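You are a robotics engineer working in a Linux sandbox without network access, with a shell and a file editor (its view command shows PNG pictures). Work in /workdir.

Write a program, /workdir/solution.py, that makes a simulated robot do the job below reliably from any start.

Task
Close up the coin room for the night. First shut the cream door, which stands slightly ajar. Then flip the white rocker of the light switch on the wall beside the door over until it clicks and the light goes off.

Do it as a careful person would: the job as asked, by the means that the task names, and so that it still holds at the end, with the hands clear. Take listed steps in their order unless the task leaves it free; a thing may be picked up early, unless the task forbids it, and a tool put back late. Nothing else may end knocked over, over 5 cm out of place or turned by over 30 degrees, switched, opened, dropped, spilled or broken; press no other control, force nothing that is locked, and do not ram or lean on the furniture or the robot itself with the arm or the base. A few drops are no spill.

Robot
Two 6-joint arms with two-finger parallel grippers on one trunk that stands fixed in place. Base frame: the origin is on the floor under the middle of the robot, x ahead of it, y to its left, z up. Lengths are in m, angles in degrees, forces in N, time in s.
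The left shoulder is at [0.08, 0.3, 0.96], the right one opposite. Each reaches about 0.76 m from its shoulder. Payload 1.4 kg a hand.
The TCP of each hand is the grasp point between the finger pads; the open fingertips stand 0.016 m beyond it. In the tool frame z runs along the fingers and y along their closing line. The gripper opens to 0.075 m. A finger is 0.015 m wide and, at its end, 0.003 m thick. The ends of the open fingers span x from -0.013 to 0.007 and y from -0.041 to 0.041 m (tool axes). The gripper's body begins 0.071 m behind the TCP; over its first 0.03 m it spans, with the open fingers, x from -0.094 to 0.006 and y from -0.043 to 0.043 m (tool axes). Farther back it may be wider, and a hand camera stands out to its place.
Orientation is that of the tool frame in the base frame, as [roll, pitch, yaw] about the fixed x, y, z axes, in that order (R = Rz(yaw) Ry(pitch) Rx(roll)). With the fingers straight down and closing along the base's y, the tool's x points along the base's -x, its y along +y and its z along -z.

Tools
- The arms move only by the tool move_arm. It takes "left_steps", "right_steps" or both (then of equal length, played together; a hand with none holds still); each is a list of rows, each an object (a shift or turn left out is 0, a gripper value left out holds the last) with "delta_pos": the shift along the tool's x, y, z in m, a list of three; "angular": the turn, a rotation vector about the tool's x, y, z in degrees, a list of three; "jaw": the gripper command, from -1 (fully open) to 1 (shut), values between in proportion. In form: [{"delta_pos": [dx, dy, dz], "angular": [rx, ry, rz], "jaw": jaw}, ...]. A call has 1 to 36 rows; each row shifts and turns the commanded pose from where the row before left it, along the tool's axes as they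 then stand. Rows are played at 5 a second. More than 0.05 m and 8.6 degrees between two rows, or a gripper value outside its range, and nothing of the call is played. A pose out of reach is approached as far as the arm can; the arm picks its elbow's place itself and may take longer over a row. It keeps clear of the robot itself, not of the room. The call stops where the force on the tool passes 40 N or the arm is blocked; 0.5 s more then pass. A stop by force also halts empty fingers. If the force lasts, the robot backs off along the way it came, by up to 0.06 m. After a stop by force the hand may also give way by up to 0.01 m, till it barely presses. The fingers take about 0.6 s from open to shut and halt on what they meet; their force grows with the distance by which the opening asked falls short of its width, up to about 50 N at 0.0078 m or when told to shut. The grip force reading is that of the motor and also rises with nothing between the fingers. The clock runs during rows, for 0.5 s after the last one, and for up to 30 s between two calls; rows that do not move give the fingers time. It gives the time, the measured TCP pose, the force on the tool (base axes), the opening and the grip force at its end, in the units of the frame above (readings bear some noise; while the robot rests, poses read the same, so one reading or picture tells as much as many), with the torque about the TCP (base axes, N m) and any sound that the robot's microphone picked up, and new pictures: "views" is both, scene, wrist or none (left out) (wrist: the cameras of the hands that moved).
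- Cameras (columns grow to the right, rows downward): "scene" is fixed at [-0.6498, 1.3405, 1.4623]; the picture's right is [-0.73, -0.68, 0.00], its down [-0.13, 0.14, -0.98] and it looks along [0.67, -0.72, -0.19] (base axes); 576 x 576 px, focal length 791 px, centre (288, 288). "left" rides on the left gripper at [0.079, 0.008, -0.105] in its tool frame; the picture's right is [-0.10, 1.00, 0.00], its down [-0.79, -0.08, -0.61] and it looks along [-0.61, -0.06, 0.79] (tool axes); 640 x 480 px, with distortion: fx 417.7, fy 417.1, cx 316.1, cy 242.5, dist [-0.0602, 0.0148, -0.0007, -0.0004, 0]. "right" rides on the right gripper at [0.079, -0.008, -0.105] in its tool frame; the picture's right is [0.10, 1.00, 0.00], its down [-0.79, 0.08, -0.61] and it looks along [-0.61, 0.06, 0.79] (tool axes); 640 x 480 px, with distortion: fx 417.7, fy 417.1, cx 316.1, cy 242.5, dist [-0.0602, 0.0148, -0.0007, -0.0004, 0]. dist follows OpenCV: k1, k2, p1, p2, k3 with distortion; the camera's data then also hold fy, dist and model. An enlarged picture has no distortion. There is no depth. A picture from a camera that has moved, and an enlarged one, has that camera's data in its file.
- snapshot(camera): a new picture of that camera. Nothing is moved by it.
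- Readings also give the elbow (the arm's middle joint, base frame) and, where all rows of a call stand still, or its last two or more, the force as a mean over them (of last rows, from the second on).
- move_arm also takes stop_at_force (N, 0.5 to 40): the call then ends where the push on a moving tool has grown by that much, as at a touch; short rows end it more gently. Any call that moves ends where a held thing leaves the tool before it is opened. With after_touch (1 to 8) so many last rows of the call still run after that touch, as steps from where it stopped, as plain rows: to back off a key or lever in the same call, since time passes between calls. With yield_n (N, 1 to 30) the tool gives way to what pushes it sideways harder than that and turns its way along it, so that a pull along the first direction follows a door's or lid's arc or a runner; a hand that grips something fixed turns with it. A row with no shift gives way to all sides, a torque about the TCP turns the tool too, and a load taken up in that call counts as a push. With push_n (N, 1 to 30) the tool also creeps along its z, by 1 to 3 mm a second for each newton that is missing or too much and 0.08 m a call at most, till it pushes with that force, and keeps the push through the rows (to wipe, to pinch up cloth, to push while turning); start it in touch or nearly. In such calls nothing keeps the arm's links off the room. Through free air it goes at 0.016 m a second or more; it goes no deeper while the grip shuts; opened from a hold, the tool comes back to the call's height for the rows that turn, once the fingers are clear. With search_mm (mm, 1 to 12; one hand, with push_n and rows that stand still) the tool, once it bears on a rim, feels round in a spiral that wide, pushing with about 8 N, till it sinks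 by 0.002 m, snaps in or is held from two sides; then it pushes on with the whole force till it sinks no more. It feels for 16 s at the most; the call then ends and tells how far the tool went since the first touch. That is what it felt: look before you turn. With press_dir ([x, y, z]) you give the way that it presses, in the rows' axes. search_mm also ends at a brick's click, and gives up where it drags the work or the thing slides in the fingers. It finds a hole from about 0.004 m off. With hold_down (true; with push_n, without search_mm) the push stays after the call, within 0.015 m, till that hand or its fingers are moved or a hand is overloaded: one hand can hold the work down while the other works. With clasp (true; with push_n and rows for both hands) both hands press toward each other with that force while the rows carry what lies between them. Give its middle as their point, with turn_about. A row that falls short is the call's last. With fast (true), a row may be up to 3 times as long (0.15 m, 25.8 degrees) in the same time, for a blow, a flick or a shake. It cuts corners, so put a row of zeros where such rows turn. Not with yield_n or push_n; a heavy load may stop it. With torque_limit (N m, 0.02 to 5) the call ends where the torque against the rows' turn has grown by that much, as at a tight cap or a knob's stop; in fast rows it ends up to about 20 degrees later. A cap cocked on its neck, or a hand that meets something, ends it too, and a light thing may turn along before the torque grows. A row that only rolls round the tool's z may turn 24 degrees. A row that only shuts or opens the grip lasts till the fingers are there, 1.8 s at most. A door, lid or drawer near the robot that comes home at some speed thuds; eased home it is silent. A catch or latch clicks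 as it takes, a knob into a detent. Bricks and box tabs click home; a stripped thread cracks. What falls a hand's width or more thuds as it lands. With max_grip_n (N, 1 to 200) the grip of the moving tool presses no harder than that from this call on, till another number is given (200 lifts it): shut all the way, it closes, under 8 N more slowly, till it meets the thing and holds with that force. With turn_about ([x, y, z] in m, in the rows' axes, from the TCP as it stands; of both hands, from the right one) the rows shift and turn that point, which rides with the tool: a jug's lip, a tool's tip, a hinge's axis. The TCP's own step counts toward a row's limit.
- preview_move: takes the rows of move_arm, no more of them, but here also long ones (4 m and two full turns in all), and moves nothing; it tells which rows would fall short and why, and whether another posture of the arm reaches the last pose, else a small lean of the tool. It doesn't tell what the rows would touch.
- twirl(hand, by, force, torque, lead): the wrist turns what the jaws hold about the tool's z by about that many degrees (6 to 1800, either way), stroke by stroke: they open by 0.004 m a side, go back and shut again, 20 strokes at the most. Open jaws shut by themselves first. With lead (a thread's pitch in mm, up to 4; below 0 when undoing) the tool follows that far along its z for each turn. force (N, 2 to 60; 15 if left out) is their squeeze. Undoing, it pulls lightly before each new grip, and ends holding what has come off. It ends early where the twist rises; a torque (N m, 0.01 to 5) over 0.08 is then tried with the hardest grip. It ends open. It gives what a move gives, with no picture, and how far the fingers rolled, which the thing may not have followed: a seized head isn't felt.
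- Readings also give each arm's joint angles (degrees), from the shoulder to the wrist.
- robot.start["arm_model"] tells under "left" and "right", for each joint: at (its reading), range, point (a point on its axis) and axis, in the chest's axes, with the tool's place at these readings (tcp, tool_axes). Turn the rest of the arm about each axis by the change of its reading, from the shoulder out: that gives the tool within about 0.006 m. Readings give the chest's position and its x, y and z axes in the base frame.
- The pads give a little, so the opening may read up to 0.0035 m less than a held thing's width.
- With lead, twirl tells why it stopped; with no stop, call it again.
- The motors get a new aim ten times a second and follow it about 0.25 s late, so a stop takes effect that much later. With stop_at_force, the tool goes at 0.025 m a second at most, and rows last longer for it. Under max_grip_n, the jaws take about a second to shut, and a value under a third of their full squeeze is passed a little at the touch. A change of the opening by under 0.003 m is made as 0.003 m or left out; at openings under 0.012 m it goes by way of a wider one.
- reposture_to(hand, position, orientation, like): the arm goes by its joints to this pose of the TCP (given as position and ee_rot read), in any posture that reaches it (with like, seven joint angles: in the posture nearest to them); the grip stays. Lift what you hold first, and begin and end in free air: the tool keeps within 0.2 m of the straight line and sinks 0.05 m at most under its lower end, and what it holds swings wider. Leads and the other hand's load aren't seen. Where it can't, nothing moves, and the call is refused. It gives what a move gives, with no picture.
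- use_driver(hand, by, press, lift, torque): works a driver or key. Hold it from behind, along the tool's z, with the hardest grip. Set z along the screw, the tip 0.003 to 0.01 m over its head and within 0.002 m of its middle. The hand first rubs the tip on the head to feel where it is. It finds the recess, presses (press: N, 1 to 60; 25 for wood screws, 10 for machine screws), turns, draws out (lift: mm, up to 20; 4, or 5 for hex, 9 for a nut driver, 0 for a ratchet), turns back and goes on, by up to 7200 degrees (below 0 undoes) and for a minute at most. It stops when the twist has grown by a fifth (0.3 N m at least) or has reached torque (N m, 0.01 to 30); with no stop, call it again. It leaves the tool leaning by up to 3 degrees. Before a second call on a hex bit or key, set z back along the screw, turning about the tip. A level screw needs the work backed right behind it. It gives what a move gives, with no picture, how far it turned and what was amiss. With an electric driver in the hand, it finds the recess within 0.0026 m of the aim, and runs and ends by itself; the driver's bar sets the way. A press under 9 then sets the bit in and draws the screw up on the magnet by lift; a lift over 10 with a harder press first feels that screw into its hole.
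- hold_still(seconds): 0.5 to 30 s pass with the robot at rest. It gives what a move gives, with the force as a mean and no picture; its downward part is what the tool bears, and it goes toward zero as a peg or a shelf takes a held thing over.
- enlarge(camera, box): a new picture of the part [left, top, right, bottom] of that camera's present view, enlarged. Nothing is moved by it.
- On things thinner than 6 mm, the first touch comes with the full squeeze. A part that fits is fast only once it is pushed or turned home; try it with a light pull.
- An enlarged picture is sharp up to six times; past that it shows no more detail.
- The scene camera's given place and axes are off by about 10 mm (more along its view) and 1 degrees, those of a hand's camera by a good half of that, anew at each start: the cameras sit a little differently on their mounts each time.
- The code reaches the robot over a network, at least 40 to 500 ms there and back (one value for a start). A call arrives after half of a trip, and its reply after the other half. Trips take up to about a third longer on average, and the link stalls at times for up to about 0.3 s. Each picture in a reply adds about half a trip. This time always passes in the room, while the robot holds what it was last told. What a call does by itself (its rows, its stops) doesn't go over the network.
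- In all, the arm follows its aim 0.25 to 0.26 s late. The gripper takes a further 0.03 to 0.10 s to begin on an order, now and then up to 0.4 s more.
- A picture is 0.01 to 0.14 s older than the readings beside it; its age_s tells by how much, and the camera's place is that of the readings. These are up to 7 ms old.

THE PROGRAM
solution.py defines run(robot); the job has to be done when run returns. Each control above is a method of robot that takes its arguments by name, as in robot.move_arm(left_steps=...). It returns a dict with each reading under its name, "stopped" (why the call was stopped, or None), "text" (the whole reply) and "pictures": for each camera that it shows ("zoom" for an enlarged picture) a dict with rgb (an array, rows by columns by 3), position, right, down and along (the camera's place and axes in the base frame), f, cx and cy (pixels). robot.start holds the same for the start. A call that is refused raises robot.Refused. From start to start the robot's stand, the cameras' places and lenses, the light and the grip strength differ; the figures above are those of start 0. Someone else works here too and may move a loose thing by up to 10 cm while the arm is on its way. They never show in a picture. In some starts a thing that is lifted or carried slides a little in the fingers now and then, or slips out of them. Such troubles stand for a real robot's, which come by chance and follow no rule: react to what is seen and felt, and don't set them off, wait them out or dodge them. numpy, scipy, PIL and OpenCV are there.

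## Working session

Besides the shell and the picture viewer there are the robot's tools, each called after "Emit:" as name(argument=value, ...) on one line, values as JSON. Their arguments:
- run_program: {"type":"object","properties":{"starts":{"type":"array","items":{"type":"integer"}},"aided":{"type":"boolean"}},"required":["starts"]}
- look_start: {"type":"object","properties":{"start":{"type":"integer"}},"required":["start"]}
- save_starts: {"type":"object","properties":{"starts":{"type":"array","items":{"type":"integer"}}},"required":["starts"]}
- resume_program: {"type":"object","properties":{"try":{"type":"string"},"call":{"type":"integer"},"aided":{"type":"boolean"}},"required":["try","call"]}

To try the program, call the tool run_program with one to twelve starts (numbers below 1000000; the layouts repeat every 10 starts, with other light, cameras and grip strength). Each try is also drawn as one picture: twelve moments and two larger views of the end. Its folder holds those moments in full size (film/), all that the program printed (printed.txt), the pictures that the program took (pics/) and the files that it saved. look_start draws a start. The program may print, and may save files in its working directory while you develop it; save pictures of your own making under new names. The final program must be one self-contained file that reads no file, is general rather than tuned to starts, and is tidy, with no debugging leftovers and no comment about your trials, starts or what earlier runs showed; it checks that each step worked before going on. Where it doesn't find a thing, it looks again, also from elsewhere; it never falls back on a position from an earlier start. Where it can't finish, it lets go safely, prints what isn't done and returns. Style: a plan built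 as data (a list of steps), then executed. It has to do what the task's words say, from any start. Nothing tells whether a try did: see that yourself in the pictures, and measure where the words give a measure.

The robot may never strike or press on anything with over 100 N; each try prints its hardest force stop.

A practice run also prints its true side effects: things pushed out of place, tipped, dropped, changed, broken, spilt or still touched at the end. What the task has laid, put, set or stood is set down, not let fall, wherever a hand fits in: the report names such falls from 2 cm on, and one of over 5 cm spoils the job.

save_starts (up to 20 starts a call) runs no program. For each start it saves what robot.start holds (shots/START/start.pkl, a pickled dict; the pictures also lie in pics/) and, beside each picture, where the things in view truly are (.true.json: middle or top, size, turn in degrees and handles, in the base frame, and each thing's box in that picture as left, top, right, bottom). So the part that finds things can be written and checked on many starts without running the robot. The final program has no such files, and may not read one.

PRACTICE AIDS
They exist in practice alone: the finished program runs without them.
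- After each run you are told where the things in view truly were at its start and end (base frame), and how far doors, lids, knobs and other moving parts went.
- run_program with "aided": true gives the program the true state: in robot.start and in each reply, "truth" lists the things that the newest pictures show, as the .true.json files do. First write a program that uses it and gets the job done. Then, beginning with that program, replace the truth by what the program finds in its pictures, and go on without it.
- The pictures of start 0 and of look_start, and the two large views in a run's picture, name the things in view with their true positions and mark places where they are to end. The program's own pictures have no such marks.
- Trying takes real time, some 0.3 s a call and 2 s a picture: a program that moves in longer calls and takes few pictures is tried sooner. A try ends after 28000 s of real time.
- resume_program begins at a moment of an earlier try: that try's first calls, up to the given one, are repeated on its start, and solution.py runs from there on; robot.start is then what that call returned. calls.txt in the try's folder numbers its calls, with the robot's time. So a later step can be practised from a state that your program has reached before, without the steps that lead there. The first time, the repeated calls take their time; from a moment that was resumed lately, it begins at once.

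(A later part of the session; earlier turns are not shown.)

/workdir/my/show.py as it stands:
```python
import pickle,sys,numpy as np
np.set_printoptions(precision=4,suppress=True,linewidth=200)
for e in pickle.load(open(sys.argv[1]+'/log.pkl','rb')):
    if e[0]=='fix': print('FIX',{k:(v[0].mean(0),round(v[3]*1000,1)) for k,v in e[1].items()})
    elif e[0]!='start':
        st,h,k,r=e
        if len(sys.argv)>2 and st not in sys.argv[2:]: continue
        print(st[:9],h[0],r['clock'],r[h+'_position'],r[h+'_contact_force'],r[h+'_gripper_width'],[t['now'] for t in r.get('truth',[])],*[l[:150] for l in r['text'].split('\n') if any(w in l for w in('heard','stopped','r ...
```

```bash
cd /workdir && ls && cat my/main.py && cat my/wrap.py
```

```text
my
pics
runs
shots
solution.py
start0
"""Close up the room: shut the door by its lever, then switch the light off.

The robot faces the wall that holds the door and the switch. Both are found with
the hand cameras. Each camera is placed by the fingertips that it sees, and each
thing is measured over several views on the way to it, so that the errors of the
arm's readings drop out. The plan is the list PLAN at the end of the file.

Lengths are in m and angles in degrees; a pose is (position, 3 x 3 tool axes).
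"""
from typing import Callable, NamedTuple

import cv2
import numpy as np
from scipy import ndimage
from scipy.optimize import least_squares
from scipy.spatial.transform import Rotation

AHEAD, LEFT, UP = np.eye(3)
OPEN, SHUT = -1, 1
FINGERTIP = np.array([0.004, 0.039, 0.016])  # an open finger's visible end, tool axes

# Where the hands search from: (ahead, outward, height, turn outward, dip).
SEARCH_POSES = [
    (0.32, 0.30, 1.18, 0, 0),
    (0.32, 0.30, 1.06, 0, 10),
    (0.32, 0.30, 1.30, 0, 0),
    (0.32, 0.36, 1.18, 25, 0),
    (0.32, 0.36, 1.06, 25, 10),
    (0.32, 0.30, 1.00, 0, 25),
    (0.32, 0.22, 1.24, -10, 0),
    (0.32, 0.22, 1.10, -10, 10),
]
# Shifts to try where a view doesn't show the whole thing: (ahead, outward, up).
NUDGES = [(0, 0, 0), (-0.01, 0.025, 0), (-0.01, 0, 0.02), (-0.01, 0, -0.02), (-0.01, -0.025, 0)]

LEVER_TURNS = (41, 46, 51)  # the hand's turn at the first and at later attempts
FIRM = 0.010  # how far the soft arm's aim leads the hand at a firm touch (about 12 N)
CLEARANCE = 0.12  # how far a hand draws back when it has let go


class Failed(Exception):
    """A step did not have the effect that it should have."""


def require(condition, complaint):
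    if not condition:
        raise Failed(complaint)


def rotation(axis, degrees):
    return Rotation.from_rotvec(axis * degrees, degrees=True).as_matrix()


def turn_between(axes, other_axes):
    """The rotation vector from one orientation to another, in the first one's axes."""
    return Rotation.from_matrix(axes.T @ other_axes).as_rotvec(degrees=True)


# --- Seeing -------------------------------------------------------------------------


def camera_axes(picture):
    return np.array([picture["right"], picture["down"], picture["along"]], float)


def lens(picture):
    matrix = np.array([[picture["f"], 0, picture["cx"]],
                       [0, picture.get("fy", picture["f"]), picture["cy"]],
                       [0, 0, 1]], float)
    return matrix, np.array(picture.get("dist", np.zeros(5)), float)


def brightness(picture):
    return float(np.mean(picture["rgb"]))


def gripper_mask(pictures):
    """The open gripper: what is dark in all the pictures and joins their lower edge."""
    reds = [cv2.GaussianBlur(p["rgb"][..., 0].astype(np.float32), (0, 0), 1.0) for p in pictures]
    brightest = np.max([red / max(np.percentile(red, 75), 1) for red in reds], axis=0)
    labels, _ = ndimage.label(ndimage.binary_opening(brightest < 0.55))
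    return ndimage.binary_fill_holes(np.isin(labels, labels[-1][labels[-1] > 0]))


def camera_mount(picture, tool_axes, gripper):
    """The camera's place in the tool frame: where its rays to the two fingertips meet."""
    half = gripper.shape[1] // 2
    normal, moment = np.zeros((3, 3)), np.zeros(3)
    for first, finger in ((0, -1), (half, 1)):
        rows, columns = np.nonzero(gripper[:, first:first + half])
        require(len(rows) > 0, "a hand camera doesn't show its fingers")
        tip = np.array([[[first + columns[rows <= rows.min() + 4].mean(), rows.min()]]])
        ray = np.append(cv2.undistortPoints(tip, *lens(picture)), 1)
        ray = ray @ camera_axes(picture) @ tool_axes
        across = np.eye(3) - np.outer(ray, ray) / (ray @ ray)
        normal += across
        moment += across @ (FINGERTIP * [1, finger, 1])
    return np.linalg.solve(normal, moment)


class WallView:
    """A picture redrawn upright and square to the wall, 1 px a mm at the given distance."""

    def __init__(self, picture, gripper, distance):
        self.scale = 1000 * distance
        self.middle = np.round(np.array([1.4, 0.9]) * self.scale)
        grid = np.stack(np.meshgrid(*(np.arange(2 * half) for half in self.middle)), axis=-1)
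        local = self.rays(grid) @ camera_axes(picture).T
        flat = local[..., :2] / np.maximum(local[..., 2:], 0.05)
        matrix, dist = lens(picture)
        square = np.minimum((flat ** 2).sum(axis=-1, keepdims=True), 2)
        flat *= 1 + dist[0] * square + dist[1] * square ** 2
        source = (flat * matrix.diagonal()[:2] + matrix[:2, 2]).astype(np.float32)
        self.rgb = cv2.remap(picture["rgb"].astype(np.float32), source, None,
                             cv2.INTER_LINEAR, borderMode=cv2.BORDER_REPLICATE)
        unhidden = ~ndimage.binary_dilation(gripper, iterations=3)
        self.clear = cv2.remap(unhidden.astype(np.uint8), source, None, cv2.INTER_NEAREST) > 0

    def rays(self, pixels):
        """The directions, in base axes, in which these pixels lie from the camera."""
        slopes = (np.asarray(pixels, float) - self.middle) / self.scale
        return np.concatenate([np.ones_like(slopes[..., :1]), -slopes], axis=-1)

    def shows_whole(self, pixels):
        """Whether these pixels keep off the fingers and the picture's edge."""
        inner = cv2.erode(self.clear.astype(np.uint8), np.ones((9, 9), np.uint8), borderValue=0)
        return bool(inner[pixels[:, 1], pixels[:, 0]].all())


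def find_lever(view):
    """The left and right end of the polished bar: the strongest level run of streaks."""
    grey = np.log(cv2.GaussianBlur(view.rgb.mean(axis=-1), (0, 0), sigmaX=1.0, sigmaY=0.5) + 10)
    upright = np.ones((15, 1), np.uint8)
    streaks = (cv2.morphologyEx(grey, cv2.MORPH_CLOSE, upright)
               - cv2.morphologyEx(grey, cv2.MORPH_OPEN, upright))
    shine = cv2.GaussianBlur(np.minimum(streaks, 0.6) * view.clear, (0, 0), sigmaX=0.5, sigmaY=4)
    gain = np.where(view.clear, shine - 0.22, -1.0)
    bend_cost = 0.05
    total = np.zeros_like(gain)
    for column in range(1, gain.shape[1]):
        before = total[:, column - 1]
        before = np.maximum(before, ndimage.maximum_filter1d(before, 3) - bend_cost)
        total[:, column] = np.maximum(before + gain[:, column], 0)
    row, column = np.unravel_index(total.argmax(), total.shape)
    run = []
    while total[row, column] > 0 and 0 < row < len(total) - 1:
        run.append((column, row))
        column -= 1
        row += np.argmax(total[row - 1:row + 2, column] - [bend_cost, 0, bend_cost]) - 1
    if len(run) < 70 or total.max() < 15 or not view.shows_whole(np.array(run)):
        return None
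    return np.array([run[-1], run[0]], float)


def edge_line(image, start, end):
    """The dark-to-bright edge along one side of a clockwise outline, as a homogeneous line."""
    along = (end - start) / np.linalg.norm(end - start)
    inward = np.array([-along[1], along[0]])
    feet = start + np.linspace(0.15, 0.85, 25)[:, None] * (end - start)
    offsets = np.linspace(-6, 6, 49)
    spots = feet[:, None] + offsets[:, None] * inward
    profiles = ndimage.map_coordinates(image, [spots[..., 1], spots[..., 0]], order=1)
    rise = np.gradient(profiles, axis=1)
    weight = np.maximum(rise - 0.6 * rise.max(axis=1, keepdims=True), 0) + 1e-9
    points = feet + (weight @ offsets / weight.sum(axis=1))[:, None] * inward
    dx, dy, x, y = cv2.fitLine(points.astype(np.float32), cv2.DIST_L1, 0, 0.01, 0.01).ravel()
    return np.cross([x, y, 1], [x + dx, y + dy, 1])


def find_rocker(view):
    """The corners, clockwise from the top left, of a white oblong in a darker surround."""
    blue = cv2.GaussianBlur(view.rgb[..., 2], (0, 0), 1.0)
    corners, best = None, 0.2
    for level in np.geomspace(30, 240, 25):
        bright = ((blue > level) & view.clear).astype(np.uint8)
        for outline in cv2.findContours(bright, cv2.RETR_LIST, cv2.CHAIN_APPROX_NONE)[0]:
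            area = -cv2.contourArea(outline, oriented=True)  # holes count below zero
            if not 600 < area < 12000:
                continue
            middle, size, angle = box = cv2.minAreaRect(outline)
            fill = area / np.prod(size)
            if fill < 0.85 or max(size) > 1.8 * min(size) or not view.shows_whole(outline[:, 0]):
                continue
            frame = cv2.boxPoints((middle, (1.25 * size[0], 1.25 * size[1]), angle))
            ring = np.concatenate([np.linspace(frame[k - 1], frame[k], 12) for k in range(4)])
            around = ndimage.map_coordinates(blue, ring.T[::-1], order=1, mode="nearest")
            inside = cv2.getRectSubPix(blue, (15, 15), middle).mean()
            score = fill * np.log((inside + 1) / (np.percentile(around, 75) + 1))
            if score > best:
                corners, best = cv2.boxPoints(box).astype(float), score
    if corners is None:
        return None
    spokes = corners - corners.mean(axis=0)
    corners = corners[np.argsort(np.arctan2(spokes[:, 1], spokes[:, 0]))]
    for _ in range(2):
        lines = [edge_line(blue, corners[k], corners[(k + 1) % 4]) for k in range(4)]
        crossings = np.array([np.cross(lines[k - 1], lines[k]) for k in range(4)])
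        corners = crossings[:, :2] / crossings[:, 2:]
    return corners


class Thing(NamedTuple):
    """How a thing is found and measured."""
    name: str
    find: Callable  # its points in a WallView, or None
    shape: np.ndarray  # those points about their middle, at a usual size
    give: tuple  # how far a point may stray from that shape, along x, y and z
    blur: float  # how far a ray may miss its point
    dip: float  # how far the hand points down while it works there
    views: list  # where the hand looks from: (short of the thing, above it)


LEVER = Thing("door lever", find_lever, np.array([[0, 0.06, 0], [0, -0.06, 0]]),
              give=(0.010, 0.003, 0.005), blur=0.002, dip=10,
              views=[(0.13, 0.06), (0.12, 0.0), (0.085, 0.03), (0.05, 0.005)])
ROCKER = Thing("light switch", find_rocker,
               np.array([[0, 1, 1], [0, -1, 1], [0, -1, -1], [0, 1, -1]]) * [0, 0.022, 0.028],
               give=(0.003, 0.002, 0.002), blur=0.0004, dip=0,
               views=[(0.22, 0.025), (0.17, -0.025), (0.12, 0.0), (0.08, 0.01)])


class Fix(NamedTuple):
    """Where a thing is, in terms of the arm's readings at the last look."""
    points: np.ndarray
    outline: np.ndarray  # the last look's points, laid on the upright plane through the thing
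    skew: np.ndarray  # the rotation from the hand's read axes to its true ones
    miss: float  # the farthest that a ray passes from its point

    @property
    def middle(self):
        return self.points.mean(axis=0)


def triangulate(thing, sightings):
    """Fit a thing's points, its size and the errors of the hand's readings to all sightings.

    A sighting is (the TCP, the way from it to the camera, the rays to the points), as
    read. From a single one, the distance follows from the thing's usual size.
    """
    tcps, mounts, rays = (np.array(part) for part in zip(*sightings))
    units = rays / np.linalg.norm(rays, axis=-1, keepdims=True)
    bearing = rays[-1].mean(axis=0)
    distance = np.linalg.norm(thing.shape) / np.linalg.norm(rays[-1] - bearing)
    guess = tcps[-1] + mounts[-1] + distance * bearing
    ends = np.cumsum([3, 1, 3, thing.shape.size, tcps.size, tcps.size])

    def model(unknowns):
        """All unknowns but the place count in multiples of their expected spread."""
        place, growth, skew, stray, wobble, drift = np.split(unknowns, ends[:-1])
        points = (guess + 0.1 * place + thing.shape * np.exp(0.3 * growth)
                  + stray.reshape(-1, 3) * thing.give)
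        skews = Rotation.from_rotvec(5 * skew + 0.7 * wobble.reshape(-1, 3), degrees=True)
        drift = 0.001 * drift.reshape(-1, 3)
        cameras = tcps + drift + skews.apply(mounts)
        true_rays = np.einsum("nij,nkj->nki", skews.as_matrix(), units)
        misses = np.cross(points - cameras[:, None], true_rays)
        points, camera = points - drift[-1], cameras[-1] - drift[-1]
        outline = camera + true_rays[-1] / true_rays[-1, :, :1] * (points[:, 0].mean() - camera[0])
        return misses, Fix(points, outline, skews.as_matrix()[-1],
                           np.linalg.norm(misses, axis=-1).max())

    fit = least_squares(lambda x: np.append(model(x)[0] / thing.blur, x[3:]), np.zeros(ends[-1]))
    return model(fit.x)[1]


# --- Moving -------------------------------------------------------------------------


class Hand:
    """One arm with its gripper and camera. `aim` is the pose that it was last told."""

    def __init__(self, robot, side):
        self.robot, self.side = robot, side
        self.outward = 1 if side == "left" else -1
        self.reply = robot.start
        self.aim = self.pose
        self.gripper = self.mount = None

    @property
    def position(self):
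        return np.array(self.reply[self.side + "_position"], float)

    @property
    def pose(self):
        angles = self.reply[self.side + "_ee_rot"]
        return self.position, Rotation.from_euler("xyz", angles, degrees=True).as_matrix()

    @property
    def opening(self):
        return self.reply[self.side + "_gripper_width"]

    @property
    def picture(self):
        return self.reply["pictures"][self.side]

    @property
    def heard_click(self):
        return any(line.startswith("heard") and "click" in line
                   for line in self.reply["text"].splitlines())

    def facing(self, dip, swing=0, roll=90):
        """Tool axes with the fingers ahead; rolled, they close upright, the camera outside."""
        return (rotation(UP, self.outward * swing) @ rotation(LEFT, 90 + dip)
                @ rotation(UP, self.outward * roll))

    def play(self, rows, look=False):
        self.reply = self.robot.move_arm(**{self.side + "_steps": rows},
                                         views="wrist" if look else "none")
        if self.reply["stopped"] or "out of reach" in self.reply["text"]:
            self.aim = self.pose
        require(not self.reply["stopped"], f"the {self.side} hand was {self.reply['stopped']}")

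    def follow(self, poses, look=False):
        """Move the aim through these poses, one a row."""
        rows = []
        for position, axes in poses:
            rows.append({"delta_pos": ((position - self.aim[0]) @ self.aim[1]).tolist(),
                         "angular": turn_between(self.aim[1], axes).tolist()})
            self.aim = position, axes
        self.play(rows + [{}] * look, look)

    def move(self, position, axes=None, stride=0.02, look=False):
        """Move the aim along a straight line, by about `stride` a row."""
        start, start_axes = self.aim
        turn = np.zeros(3) if axes is None else turn_between(start_axes, axes)
        count = max(np.linalg.norm(position - start) / stride, np.linalg.norm(turn) / 7)
        shares = np.linspace(0, 1, int(np.clip(np.ceil(count), 1, 35)) + 1)[1:]
        self.follow([(start + share * (position - start), start_axes @ rotation(turn, share))
                     for share in shares], look)

    def settle(self, position, within):
        """Bring the hand itself to a position, making up for its sag and friction."""
        for _ in range(4):
            self.move(self.aim[0] + position - self.position, stride=0.008)
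            if np.linalg.norm(position - self.position) < within:
                return
        require(np.linalg.norm(position - self.position) < 2 * within,
                f"the {self.side} hand doesn't get to where it should")

    def swing(self, centre, degrees, stride):
        """Turn the aim about the level axis that runs ahead through `centre`."""
        start, axes = self.aim
        angles = np.linspace(0, degrees, min(int(abs(degrees) / stride), 35) + 2)[1:]
        self.follow([(centre + turn @ (start - centre), turn @ axes)
                     for turn in (rotation(AHEAD, angle) for angle in angles)])

    def press(self, direction, stride, limit, lead=FIRM, until_click=False, trailing=False):
        """Creep on till something holds the hand back; false where it went `limit` freely.

        A trailing hand goes along sideways with what it holds.
        """
        start = last = self.position
        for _ in range(int((limit + 3 * lead) / stride) + 1):
            sideways = (self.position - last) * LEFT * trailing
            last = self.position
            self.move(self.aim[0] + stride * direction + sideways, stride=0.004)
            if (self.aim[0] - self.position) @ direction > lead:
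                return True
            if until_click and self.heard_click:
                return True
            if (self.position - start) @ direction > limit:
                break
        return False

    def grip(self, jaw):
        self.play([{"jaw": jaw}, {}, {}])

    def relax(self):
        """Take the strain off whatever the hand holds or touches."""
        self.move(*self.pose, stride=0.005)

    def sight(self, thing, distance):
        """A sighting of the thing in the hand's last picture, or None."""
        view = WallView(self.picture, self.gripper, np.clip(distance, 0.12, 0.5))
        pixels = thing.find(view)
        if pixels is None:
            return None
        position, axes = self.pose
        return position, axes @ self.mount, view.rays(pixels)


# --- The steps ----------------------------------------------------------------------


class Job:
    """What the steps share."""

    def __init__(self, robot):
        self.robot = robot
        self.hands = [Hand(robot, "left"), Hand(robot, "right")]
        self.attempt = 0
        self.found = {}  # the newest Fix of each thing, by name
        self.hand = None  # the hand that is near the door or the wall
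        self.spindle = None  # from the hand to the lever's axis, as it was gripped
        self.tip_side = 0  # 1 where the lever points to the left, -1 to the right
        self.turned = 0  # how far the hand holds the lever turned about AHEAD


def raise_hands(job):
    """Lift the hands to face the wall, and place each camera by its fingertips."""
    ahead, outward, height, _, dip = SEARCH_POSES[0]
    for hand in job.hands:
        pictures = [job.robot.start["pictures"][hand.side]]
        for z, axes in ((height - 0.12, hand.facing(35, roll=0)),
                        (height + 0.04 * job.attempt, hand.facing(dip))):
            hand.move(np.array([ahead, hand.outward * outward, z]), axes, look=True)
            pictures.append(hand.picture)
        position, axes = hand.pose
        hand.gripper = gripper_mask(pictures)
        hand.mount = camera_mount(hand.picture, axes, hand.gripper)
        stated = (hand.picture["position"] - position) @ axes
        require(np.linalg.norm(hand.mount - stated) < 0.07,
                f"the {hand.side} camera doesn't show the fingertips clearly")


def search(job, *things):
    """Look from pose after pose till each thing is seen whole by the hand on its side."""
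    missing = {thing.name: thing for thing in things}
    for ahead, outward, height, swing, dip in SEARCH_POSES:
        for hand in job.hands:
            hand.move(np.array([ahead, hand.outward * outward, height]),
                      hand.facing(dip, swing), look=True)
            for thing in list(missing.values()):
                sighting = hand.sight(thing, 0.32)
                fix = sighting and triangulate(thing, [sighting])
                if fix and hand.outward * fix.middle[1] > -0.05 and 0.38 < fix.middle[0] < 0.85:
                    job.found[thing.name] = fix
                    del missing[thing.name]
            if not missing:
                return
    raise Failed("nowhere to be seen: " + ", ".join(missing))


def measure(job, thing):
    """Close in on a thing view by view, fixing its place anew from all the views so far."""
    fix = job.found[thing.name]
    hand = job.hand = job.hands[0 if fix.middle[1] > 0 else 1]
    sightings = []
    for short, above in thing.views:
        for nudge in NUDGES:
            offset = np.array([-short, 0.45 * short, above]) + nudge
            hand.move(fix.middle + offset * [1, hand.outward, 1], hand.facing(thing.dip), look=True)
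            sighting = hand.sight(thing, fix.middle[0] - hand.picture["position"][0])
            if sighting:
                break
        require(sighting, f"the {thing.name} is lost from sight")
        sightings.append(sighting)
        fix = triangulate(thing, sightings)
        require(fix.miss < 4 * thing.blur, f"the views of the {thing.name} disagree")
    job.found[thing.name] = fix


def grip_lever(job):
    """Take the bar past its middle. Its spindle is at the end toward the wall with the switch."""
    hand, lever = job.hand, job.found[LEVER.name]
    job.tip_side = 1 if lever.middle[1] > job.found[ROCKER.name].middle[1] else -1
    tip, heel = lever.points[::job.tip_side]
    spindle = heel + 0.05 * (tip - heel)
    hold = heel + 0.65 * (tip - heel)
    hand.settle(hold - 0.04 * AHEAD, within=0.006)
    hand.settle(hold + 0.006 * AHEAD, within=0.006)
    hand.grip(SHUT)
    require(0.008 < hand.opening < 0.03, "the fingers missed the lever")
    hand.relax()
    job.spindle = (spindle - hold) * LEFT


def turn_lever_down(job):
    """Draw the latch, so that the door can close without force."""
    hand = job.hand
    before = hand.position
    job.turned = -job.tip_side * LEVER_TURNS[job.attempt]
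    hand.swing(hand.aim[0] + job.spindle, job.turned, stride=3)
    require(hand.opening > 0.008, "the lever slipped from the fingers")
    require(before[2] - hand.position[2] > 0.4 * np.linalg.norm(job.spindle),
            "the lever doesn't turn")


def ease_door_home(job):
    require(job.hand.press(AHEAD, stride=0.006, limit=0.25, trailing=True),
            "the door doesn't come to a stop")
    require(job.hand.opening > 0.008, "the lever slipped from the fingers")


def let_lever_up(job):
    """Bring the lever back level, still bearing on the door, so that the latch takes."""
    turned, job.turned = job.turned, 0
    job.hand.swing(job.hand.aim[0] + rotation(AHEAD, turned) @ job.spindle, -turned, stride=1.5)


def test_latch(job):
    """Pull lightly on the level lever: a latched door stays where it is."""
    hand = job.hand
    home = hand.position
    latched = hand.press(-AHEAD, stride=0.004, limit=0.012)
    hand.move(hand.aim[0] + (home - hand.aim[0]) * AHEAD, stride=0.004)
    require(latched, "the door isn't latched")


def press_rocker(job):
    """Press the raised half of the rocker till it clicks, and see that the room goes dark.

    Seen from aside, the raised end looks the wider one, as more of its flank shows.
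    """
    hand, rocker = job.hand, job.found[ROCKER.name]
    top, bottom = rocker.outline[:2], rocker.outline[2:]
    ends = sorted((top, bottom), key=lambda end: -np.linalg.norm(end[0] - end[1]))
    lit = brightness(job.robot.snapshot(camera="scene")["pictures"]["scene"])
    hand.grip(SHUT)
    for end in ends:
        spot = rocker.middle + 0.65 * (end.mean(axis=0) - rocker.middle)
        fingertips = rocker.skew @ hand.pose[1] @ (FINGERTIP * [0, 0, 1])
        ready = spot - fingertips - 0.02 * AHEAD
        hand.settle(ready, within=0.003)
        hand.press(AHEAD, stride=0.0025, limit=0.035, until_click=True)
        hand.move(ready, stride=0.008)
        if brightness(job.robot.snapshot(camera="scene")["pictures"]["scene"]) < 0.5 * lit:
            return
    raise Failed("the light is still on")


def let_go(job):
    """Leave what the working hand holds or touches at rest, and draw the hand clear."""
    hand = job.hand
    if hand is None:
        return
    if job.turned:
        let_lever_up(job)
    hand.relax()
    hand.grip(OPEN)
    require(hand.opening > 0.06, f"the {hand.side} hand doesn't open")
    hand.aim = hand.pose
    back = min(CLEARANCE, max(hand.position[0] - SEARCH_POSES[0][0], 0))
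    clear = hand.position - back * AHEAD
    hand.move(clear, stride=0.012)
    require(hand.position[0] < clear[0] + 0.03, f"the {hand.side} hand isn't clear")
    job.hand = None


# --- The plan -----------------------------------------------------------------------

ATTEMPTS = len(LEVER_TURNS)

# Each goal with its steps, a step being (function, arguments...). A step that fails has
# the hand let go and its goal begun again; no goal is begun before the last is reached.
PLAN = [
    ("raise the hands", [
        (raise_hands,),
    ]),
    ("shut the door", [
        (search, LEVER, ROCKER),
        (measure, LEVER),
        (grip_lever,),
        (turn_lever_down,),
        (ease_door_home,),
        (let_lever_up,),
        (test_latch,),
        (let_go,),
    ]),
    ("switch the light off", [
        (search, ROCKER),
        (measure, ROCKER),
        (press_rocker,),
        (let_go,),
    ]),
]


def carry_out(job, steps):
    """Run steps in order; false as soon as one of them fails."""
    for action, *arguments in steps:
        try:
            action(job, *arguments)
        except (Failed, job.robot.Refused) as trouble:
            print(f"{action.__name__.replace('_', ' ')}: {trouble}")
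            return False
    return True


def reach_goal(job, steps):
    for job.attempt in range(ATTEMPTS):
        if carry_out(job, steps):
            return True
        if not any(carry_out(job, [(let_go,)]) for _ in range(2)):
            break
    return False


def run(robot):
    job = Job(robot)
    for index, (goal, steps) in enumerate(PLAN):
        if not reach_goal(job, steps):
            print("Not done: " + "; ".join(left for left, _ in PLAN[index:]))
            return
        print("Done: " + goal)


# ---- development wrapper
import pickle as _pk
_run=run
_carry=carry_out
_LOG=[];_cur=['']
def carry_out(job,steps):
    for s in steps:
        _cur[0]=s[0].__name__
        ok=_carry(job,[s])
        if s[0] in (search,measure): _LOG.append(('fix',{k:tuple(v) for k,v in job.found.items()}))
        if not ok: return False
    return True
class _R:
    def __init__(s,r): s.r=r;s.start=r.start;s.Refused=r.Refused
    def snapshot(s,**k): return s.r.snapshot(**k)
    def move_arm(s,**k):
        r=s.r.move_arm(**k);_LOG.append((_cur[0],'left' if 'left_steps' in k else 'right',k,r));return r
def run(robot):
    _LOG.append(('start',robot.start))
    try: _run(_R(robot))
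    finally: _pk.dump(_LOG,open('log.pkl','wb'))
```

```bash
cd /workdir && python3 my/show.py runs/006_start4 | cut -c1-220; ls runs/006_start4; cat runs/006_start4/printed.txt
```

```text
raise_han l 2.6 [0.318, 0.2997, 1.0592] [1.4, 0.0, 2.5] 0.075 [7.0, 7.0, -0.0]
raise_han l 6.3 [0.3197, 0.2997, 1.1815] [-0.8, -2.5, 2.0] 0.075 [7.0, 7.0, -0.0]
raise_han r 9.3 [0.3201, -0.2984, 1.0599] [1.2, -0.1, 2.2] 0.075 [7.0, 7.0, -0.0]
raise_han r 13.0 [0.3207, -0.2999, 1.1798] [0.4, 1.2, 2.0] 0.075 [7.0, 7.0, -0.0]
search l 14.1 [0.3197, 0.2998, 1.1812] [-0.3, -1.7, 1.1] 0.075 [7.0, 7.0, -0.0]
search r 15.5 [0.3207, -0.2999, 1.1797] [0.2, 2.0, 0.4] 0.075 [7.0, 7.0, -0.0]
search l 17.9 [0.3204, 0.3022, 1.0635] [0.5, -1.1, 2.0] 0.075 [7.0, 7.0, -0.0]
FIX {'light switch': (array([ 0.5664, -0.2541,  1.2521]), np.float64(0.0)), 'door lever': (array([0.4729, 0.1944, 0.9927]), np.float64(0.1))}
measure l 19.6 [0.3441, 0.2511, 1.0479] [2.8, 2.2, 1.4] 0.075 [7.0, 7.0, -0.0]
measure l 21.2 [0.3535, 0.2455, 1.0018] [-1.0, -0.7, 3.0] 0.075 [7.0, 7.0, -0.0]
measure l 22.8 [0.3918, 0.2314, 1.0269] [-3.1, 0.1, -0.3] 0.075 [7.0, 7.0, -0.0]
measure l 24.4 [0.427, 0.2123, 1.0057] [-3.6, -0.3, 0.0] 0.075 [7.0, 7.0, -0.0]
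FIX {'light switch': (array([ 0.5664, -0.2541,  1.2521]), np.float64(0.0)), 'door lever': (array([0.4774, 0.1901, 1.0061]), np.float64(0.7))}
grip_leve l 25.6 [0.4385, 0.2079, 1.0072] [-3.6, 1.0, 0.8] 0.075 [7.0, 7.0, -0.0]
grip_leve l 27.4 [0.4859, 0.2073, 1.0046] [-5.0, 0.5, 0.5] 0.075 [7.0, 7.0, -0.0]
grip_leve l 29.0 [0.4879, 0.2075, 1.0088] [-2.0, 0.5, 1.5] 0.016 [7.0, 7.0, 0.3]
grip_leve l 29.9 [0.4879, 0.2075, 1.0088] [-1.0, 0.6, 0.0] 0.016 [7.0, 7.0, 0.2]
turn_leve l 33.3 [0.4884, 0.1932, 0.963] [-0.6, -0.9, 3.7] 0.016 [6.8, 7.0, 37.2]
ease_door l 34.3 [0.4903, 0.1928, 0.9629] [-5.1, -0.4, 1.5] 0.016 [6.6, 7.0, 37.3]
ease_door l 35.4 [0.4968, 0.1912, 0.9626] [-4.9, -1.2, 0.4] 0.016 [6.1, 7.0, 37.5]
ease_door l 36.4 [0.5018, 0.1904, 0.9626] [-5.5, -0.6, 0.4] 0.016 [5.6, 7.0, 37.5]
ease_door l 37.4 [0.5072, 0.1896, 0.9627] [-5.4, 0.5, 0.2] 0.016 [5.1, 7.0, 37.5]
ease_door l 38.5 [0.5131, 0.1887, 0.9623] [-4.5, -1.0, 0.3] 0.016 [4.6, 7.0, 37.5]
ease_door l 39.5 [0.519, 0.1877, 0.9627] [-5.0, -1.8, 0.9] 0.0158 [4.1, 7.0, 37.5]
ease_door l 40.5 [0.5259, 0.1867, 0.9625] [-4.2, -1.6, 0.1] 0.0158 [3.5, 7.0, 37.5]
ease_door l 41.6 [0.5314, 0.1861, 0.9627] [-3.5, -1.1, 0.9] 0.0158 [3.0, 7.0, 37.6]
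ease_door l 42.6 [0.5377, 0.1851, 0.9627] [-4.4, -0.6, 1.1] 0.0158 [2.5, 7.0, 37.5]
ease_door l 43.7 [0.5427, 0.1844, 0.9626] [-4.9, -0.2, 1.5] 0.0158 [2.0, 7.0, 37.5]
ease_door l 44.7 [0.5488, 0.1838, 0.9625] [-4.9, 0.0, 1.9] 0.0158 [1.5, 7.0, 37.5]
ease_door l 45.7 [0.5548, 0.1833, 0.9626] [-6.1, -0.2, 1.0] 0.0158 [1.0, 7.0, 37.5]
ease_door l 46.8 [0.5611, 0.1826, 0.9625] [-4.3, -1.2, 1.3] 0.0158 [0.5, 7.0, 37.5] heard: click
ease_door l 47.8 [0.5666, 0.1824, 0.9624] [-7.2, -0.4, 1.8] 0.0158 [-0.0, 7.0, 37.5]
ease_door l 48.9 [0.5671, 0.1822, 0.9624] [-17.6, 2.9, 3.2] 0.0158 [-0.0, 7.0, 37.5]
let_lever l 55.1 [0.5683, 0.1963, 1.0088] [-18.5, 4.1, 0.5] 0.0158 [-0.0, 7.0, -0.0]
test_latc l 56.1 [0.5681, 0.1965, 1.0089] [-12.0, 1.0, 0.0] 0.0158 [-0.0, 7.0, -0.0]
test_latc l 57.2 [0.5678, 0.1966, 1.009] [-3.6, -2.2, 0.0] 0.0158 [-0.0, 7.0, -0.0]
test_latc l 58.2 [0.5674, 0.1967, 1.0092] [2.1, -3.2, -0.2] 0.0158 [0.0, 7.0, -0.0]
test_latc l 59.2 [0.5652, 0.1962, 1.0092] [6.8, -3.5, -0.9] 0.0158 [0.1, 7.0, -0.0]
test_latc l 60.2 [0.5644, 0.1945, 1.0094] [12.7, -3.7, -1.2] 0.0158 [0.1, 7.0, -0.0]
test_latc l 61.3 [0.5641, 0.1946, 1.0095] [20.4, -4.9, -1.8] 0.0158 [0.2, 7.0, -0.0]
test_latc l 62.8 [0.5658, 0.1961, 1.0089] [-3.9, 1.5, -0.9] 0.0158 [0.1, 7.0, -0.0]
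let_go l 63.6 [0.5657, 0.1957, 1.0089] [0.3, 0.1, 1.0] 0.0158 [0.1, 7.0, -0.0]
let_go l 65.2 [0.5654, 0.1964, 1.009] [0.1, -0.3, -0.1] 0.0747 [0.1, 7.0, -0.0]
let_go l 67.9 [0.4481, 0.1955, 1.0078] [3.7, -1.5, -1.4] 0.0747 [0.1, 7.0, -0.0]
search l 71.1 [0.3217, 0.2981, 1.1765] [0.2, -1.4, 0.0] 0.0747 [0.1, 7.0, -0.0]
search r 72.3 [0.3207, -0.3003, 1.1787] [0.3, 1.3, 0.8] 0.075 [0.1, 7.0, -0.0]
FIX {'light switch': (array([ 0.5658, -0.2541,  1.2507]), np.float64(0.0)), 'door lever': (array([0.4774, 0.1901, 1.0061]), np.float64(0.7))}
measure r 74.6 [0.3467, -0.3516, 1.274] [-0.7, 2.3, -3.4] 0.075 [0.1, 7.0, -0.0]
measure r 76.5 [0.3868, -0.3343, 1.2341] [0.8, -1.6, 1.1] 0.075 [0.1, 7.0, -0.0]
measure r 78.5 [0.4586, -0.2998, 1.2525] [-2.7, -0.6, -3.4] 0.075 [0.1, 7.0, -0.0]
measure r 80.1 [0.5008, -0.282, 1.2634] [-3.4, -0.9, -2.8] 0.075 [0.1, 7.0, -0.0]
FIX {'light switch': (array([ 0.58  , -0.2448,  1.2571]), np.float64(0.2)), 'door lever': (array([0.4774, 0.1901, 1.0061]), np.float64(0.7))}
press_roc r 82.1 [0.5016, -0.282, 1.2642] [-2.3, -1.5, -2.4] 0.0 [0.1, 7.0, -0.0]
press_roc r 84.3 [0.5425, -0.245, 1.2795] [-1.3, -1.8, -1.9] 0.0 [0.1, 7.0, -0.0]
press_roc r 85.2 [0.5436, -0.2445, 1.2773] [1.7, -0.7, 0.9] 0.0 [0.1, 7.0, -0.0]
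press_roc r 86.1 [0.5455, -0.2444, 1.2748] [-3.1, -1.7, -3.3] 0.0 [0.1, 7.0, -0.0]
press_roc r 86.9 [0.5477, -0.2436, 1.2751] [-3.7, -0.9, -3.1] 0.0 [0.1, 7.0, -0.0]
press_roc r 87.7 [0.5498, -0.2436, 1.2735] [-4.0, -1.1, -3.0] 0.0 [0.1, 7.0, -0.0]
press_roc r 88.6 [0.5531, -0.2437, 1.2747] [-6.6, -1.7, -5.5] 0.0 [0.1, 7.0, -0.0]
press_roc r 89.4 [0.5553, -0.2419, 1.2732] [-6.9, -2.3, -6.7] 0.0 [0.1, 7.0, -0.0]
press_roc r 90.2 [0.5588, -0.2422, 1.2746] [-4.9, -1.2, -4.1] 0.0 [0.1, 3.8, -0.0]
press_roc r 91.1 [0.5599, -0.2423, 1.2746] [-5.0, -1.1, -3.9] 0.0 [0.1, -6.9, -0.0] heard: click
press_roc r 92.3 [0.5468, -0.2441, 1.2744] [4.8, 1.1, 3.3] 0.0 [0.1, -6.9, -0.0]
let_go r 93.3 [0.5471, -0.2445, 1.2737] [-1.7, -0.5, -2.1] 0.0 [0.1, -6.9, -0.0]
let_go r 95.1 [0.547, -0.2447, 1.2735] [0.5, -1.0, 0.0] 0.0749 [0.1, -6.9, -0.0]
let_go r 97.8 [0.4288, -0.2453, 1.2779] [1.9, 0.9, 2.5] 0.0749 [0.1, -6.9, -0.0]
calls.txt
film
film.png
log.pkl
pics
printed.txt
solution.py
Done: raise the hands
Done: shut the door
Done: switch the light off
```

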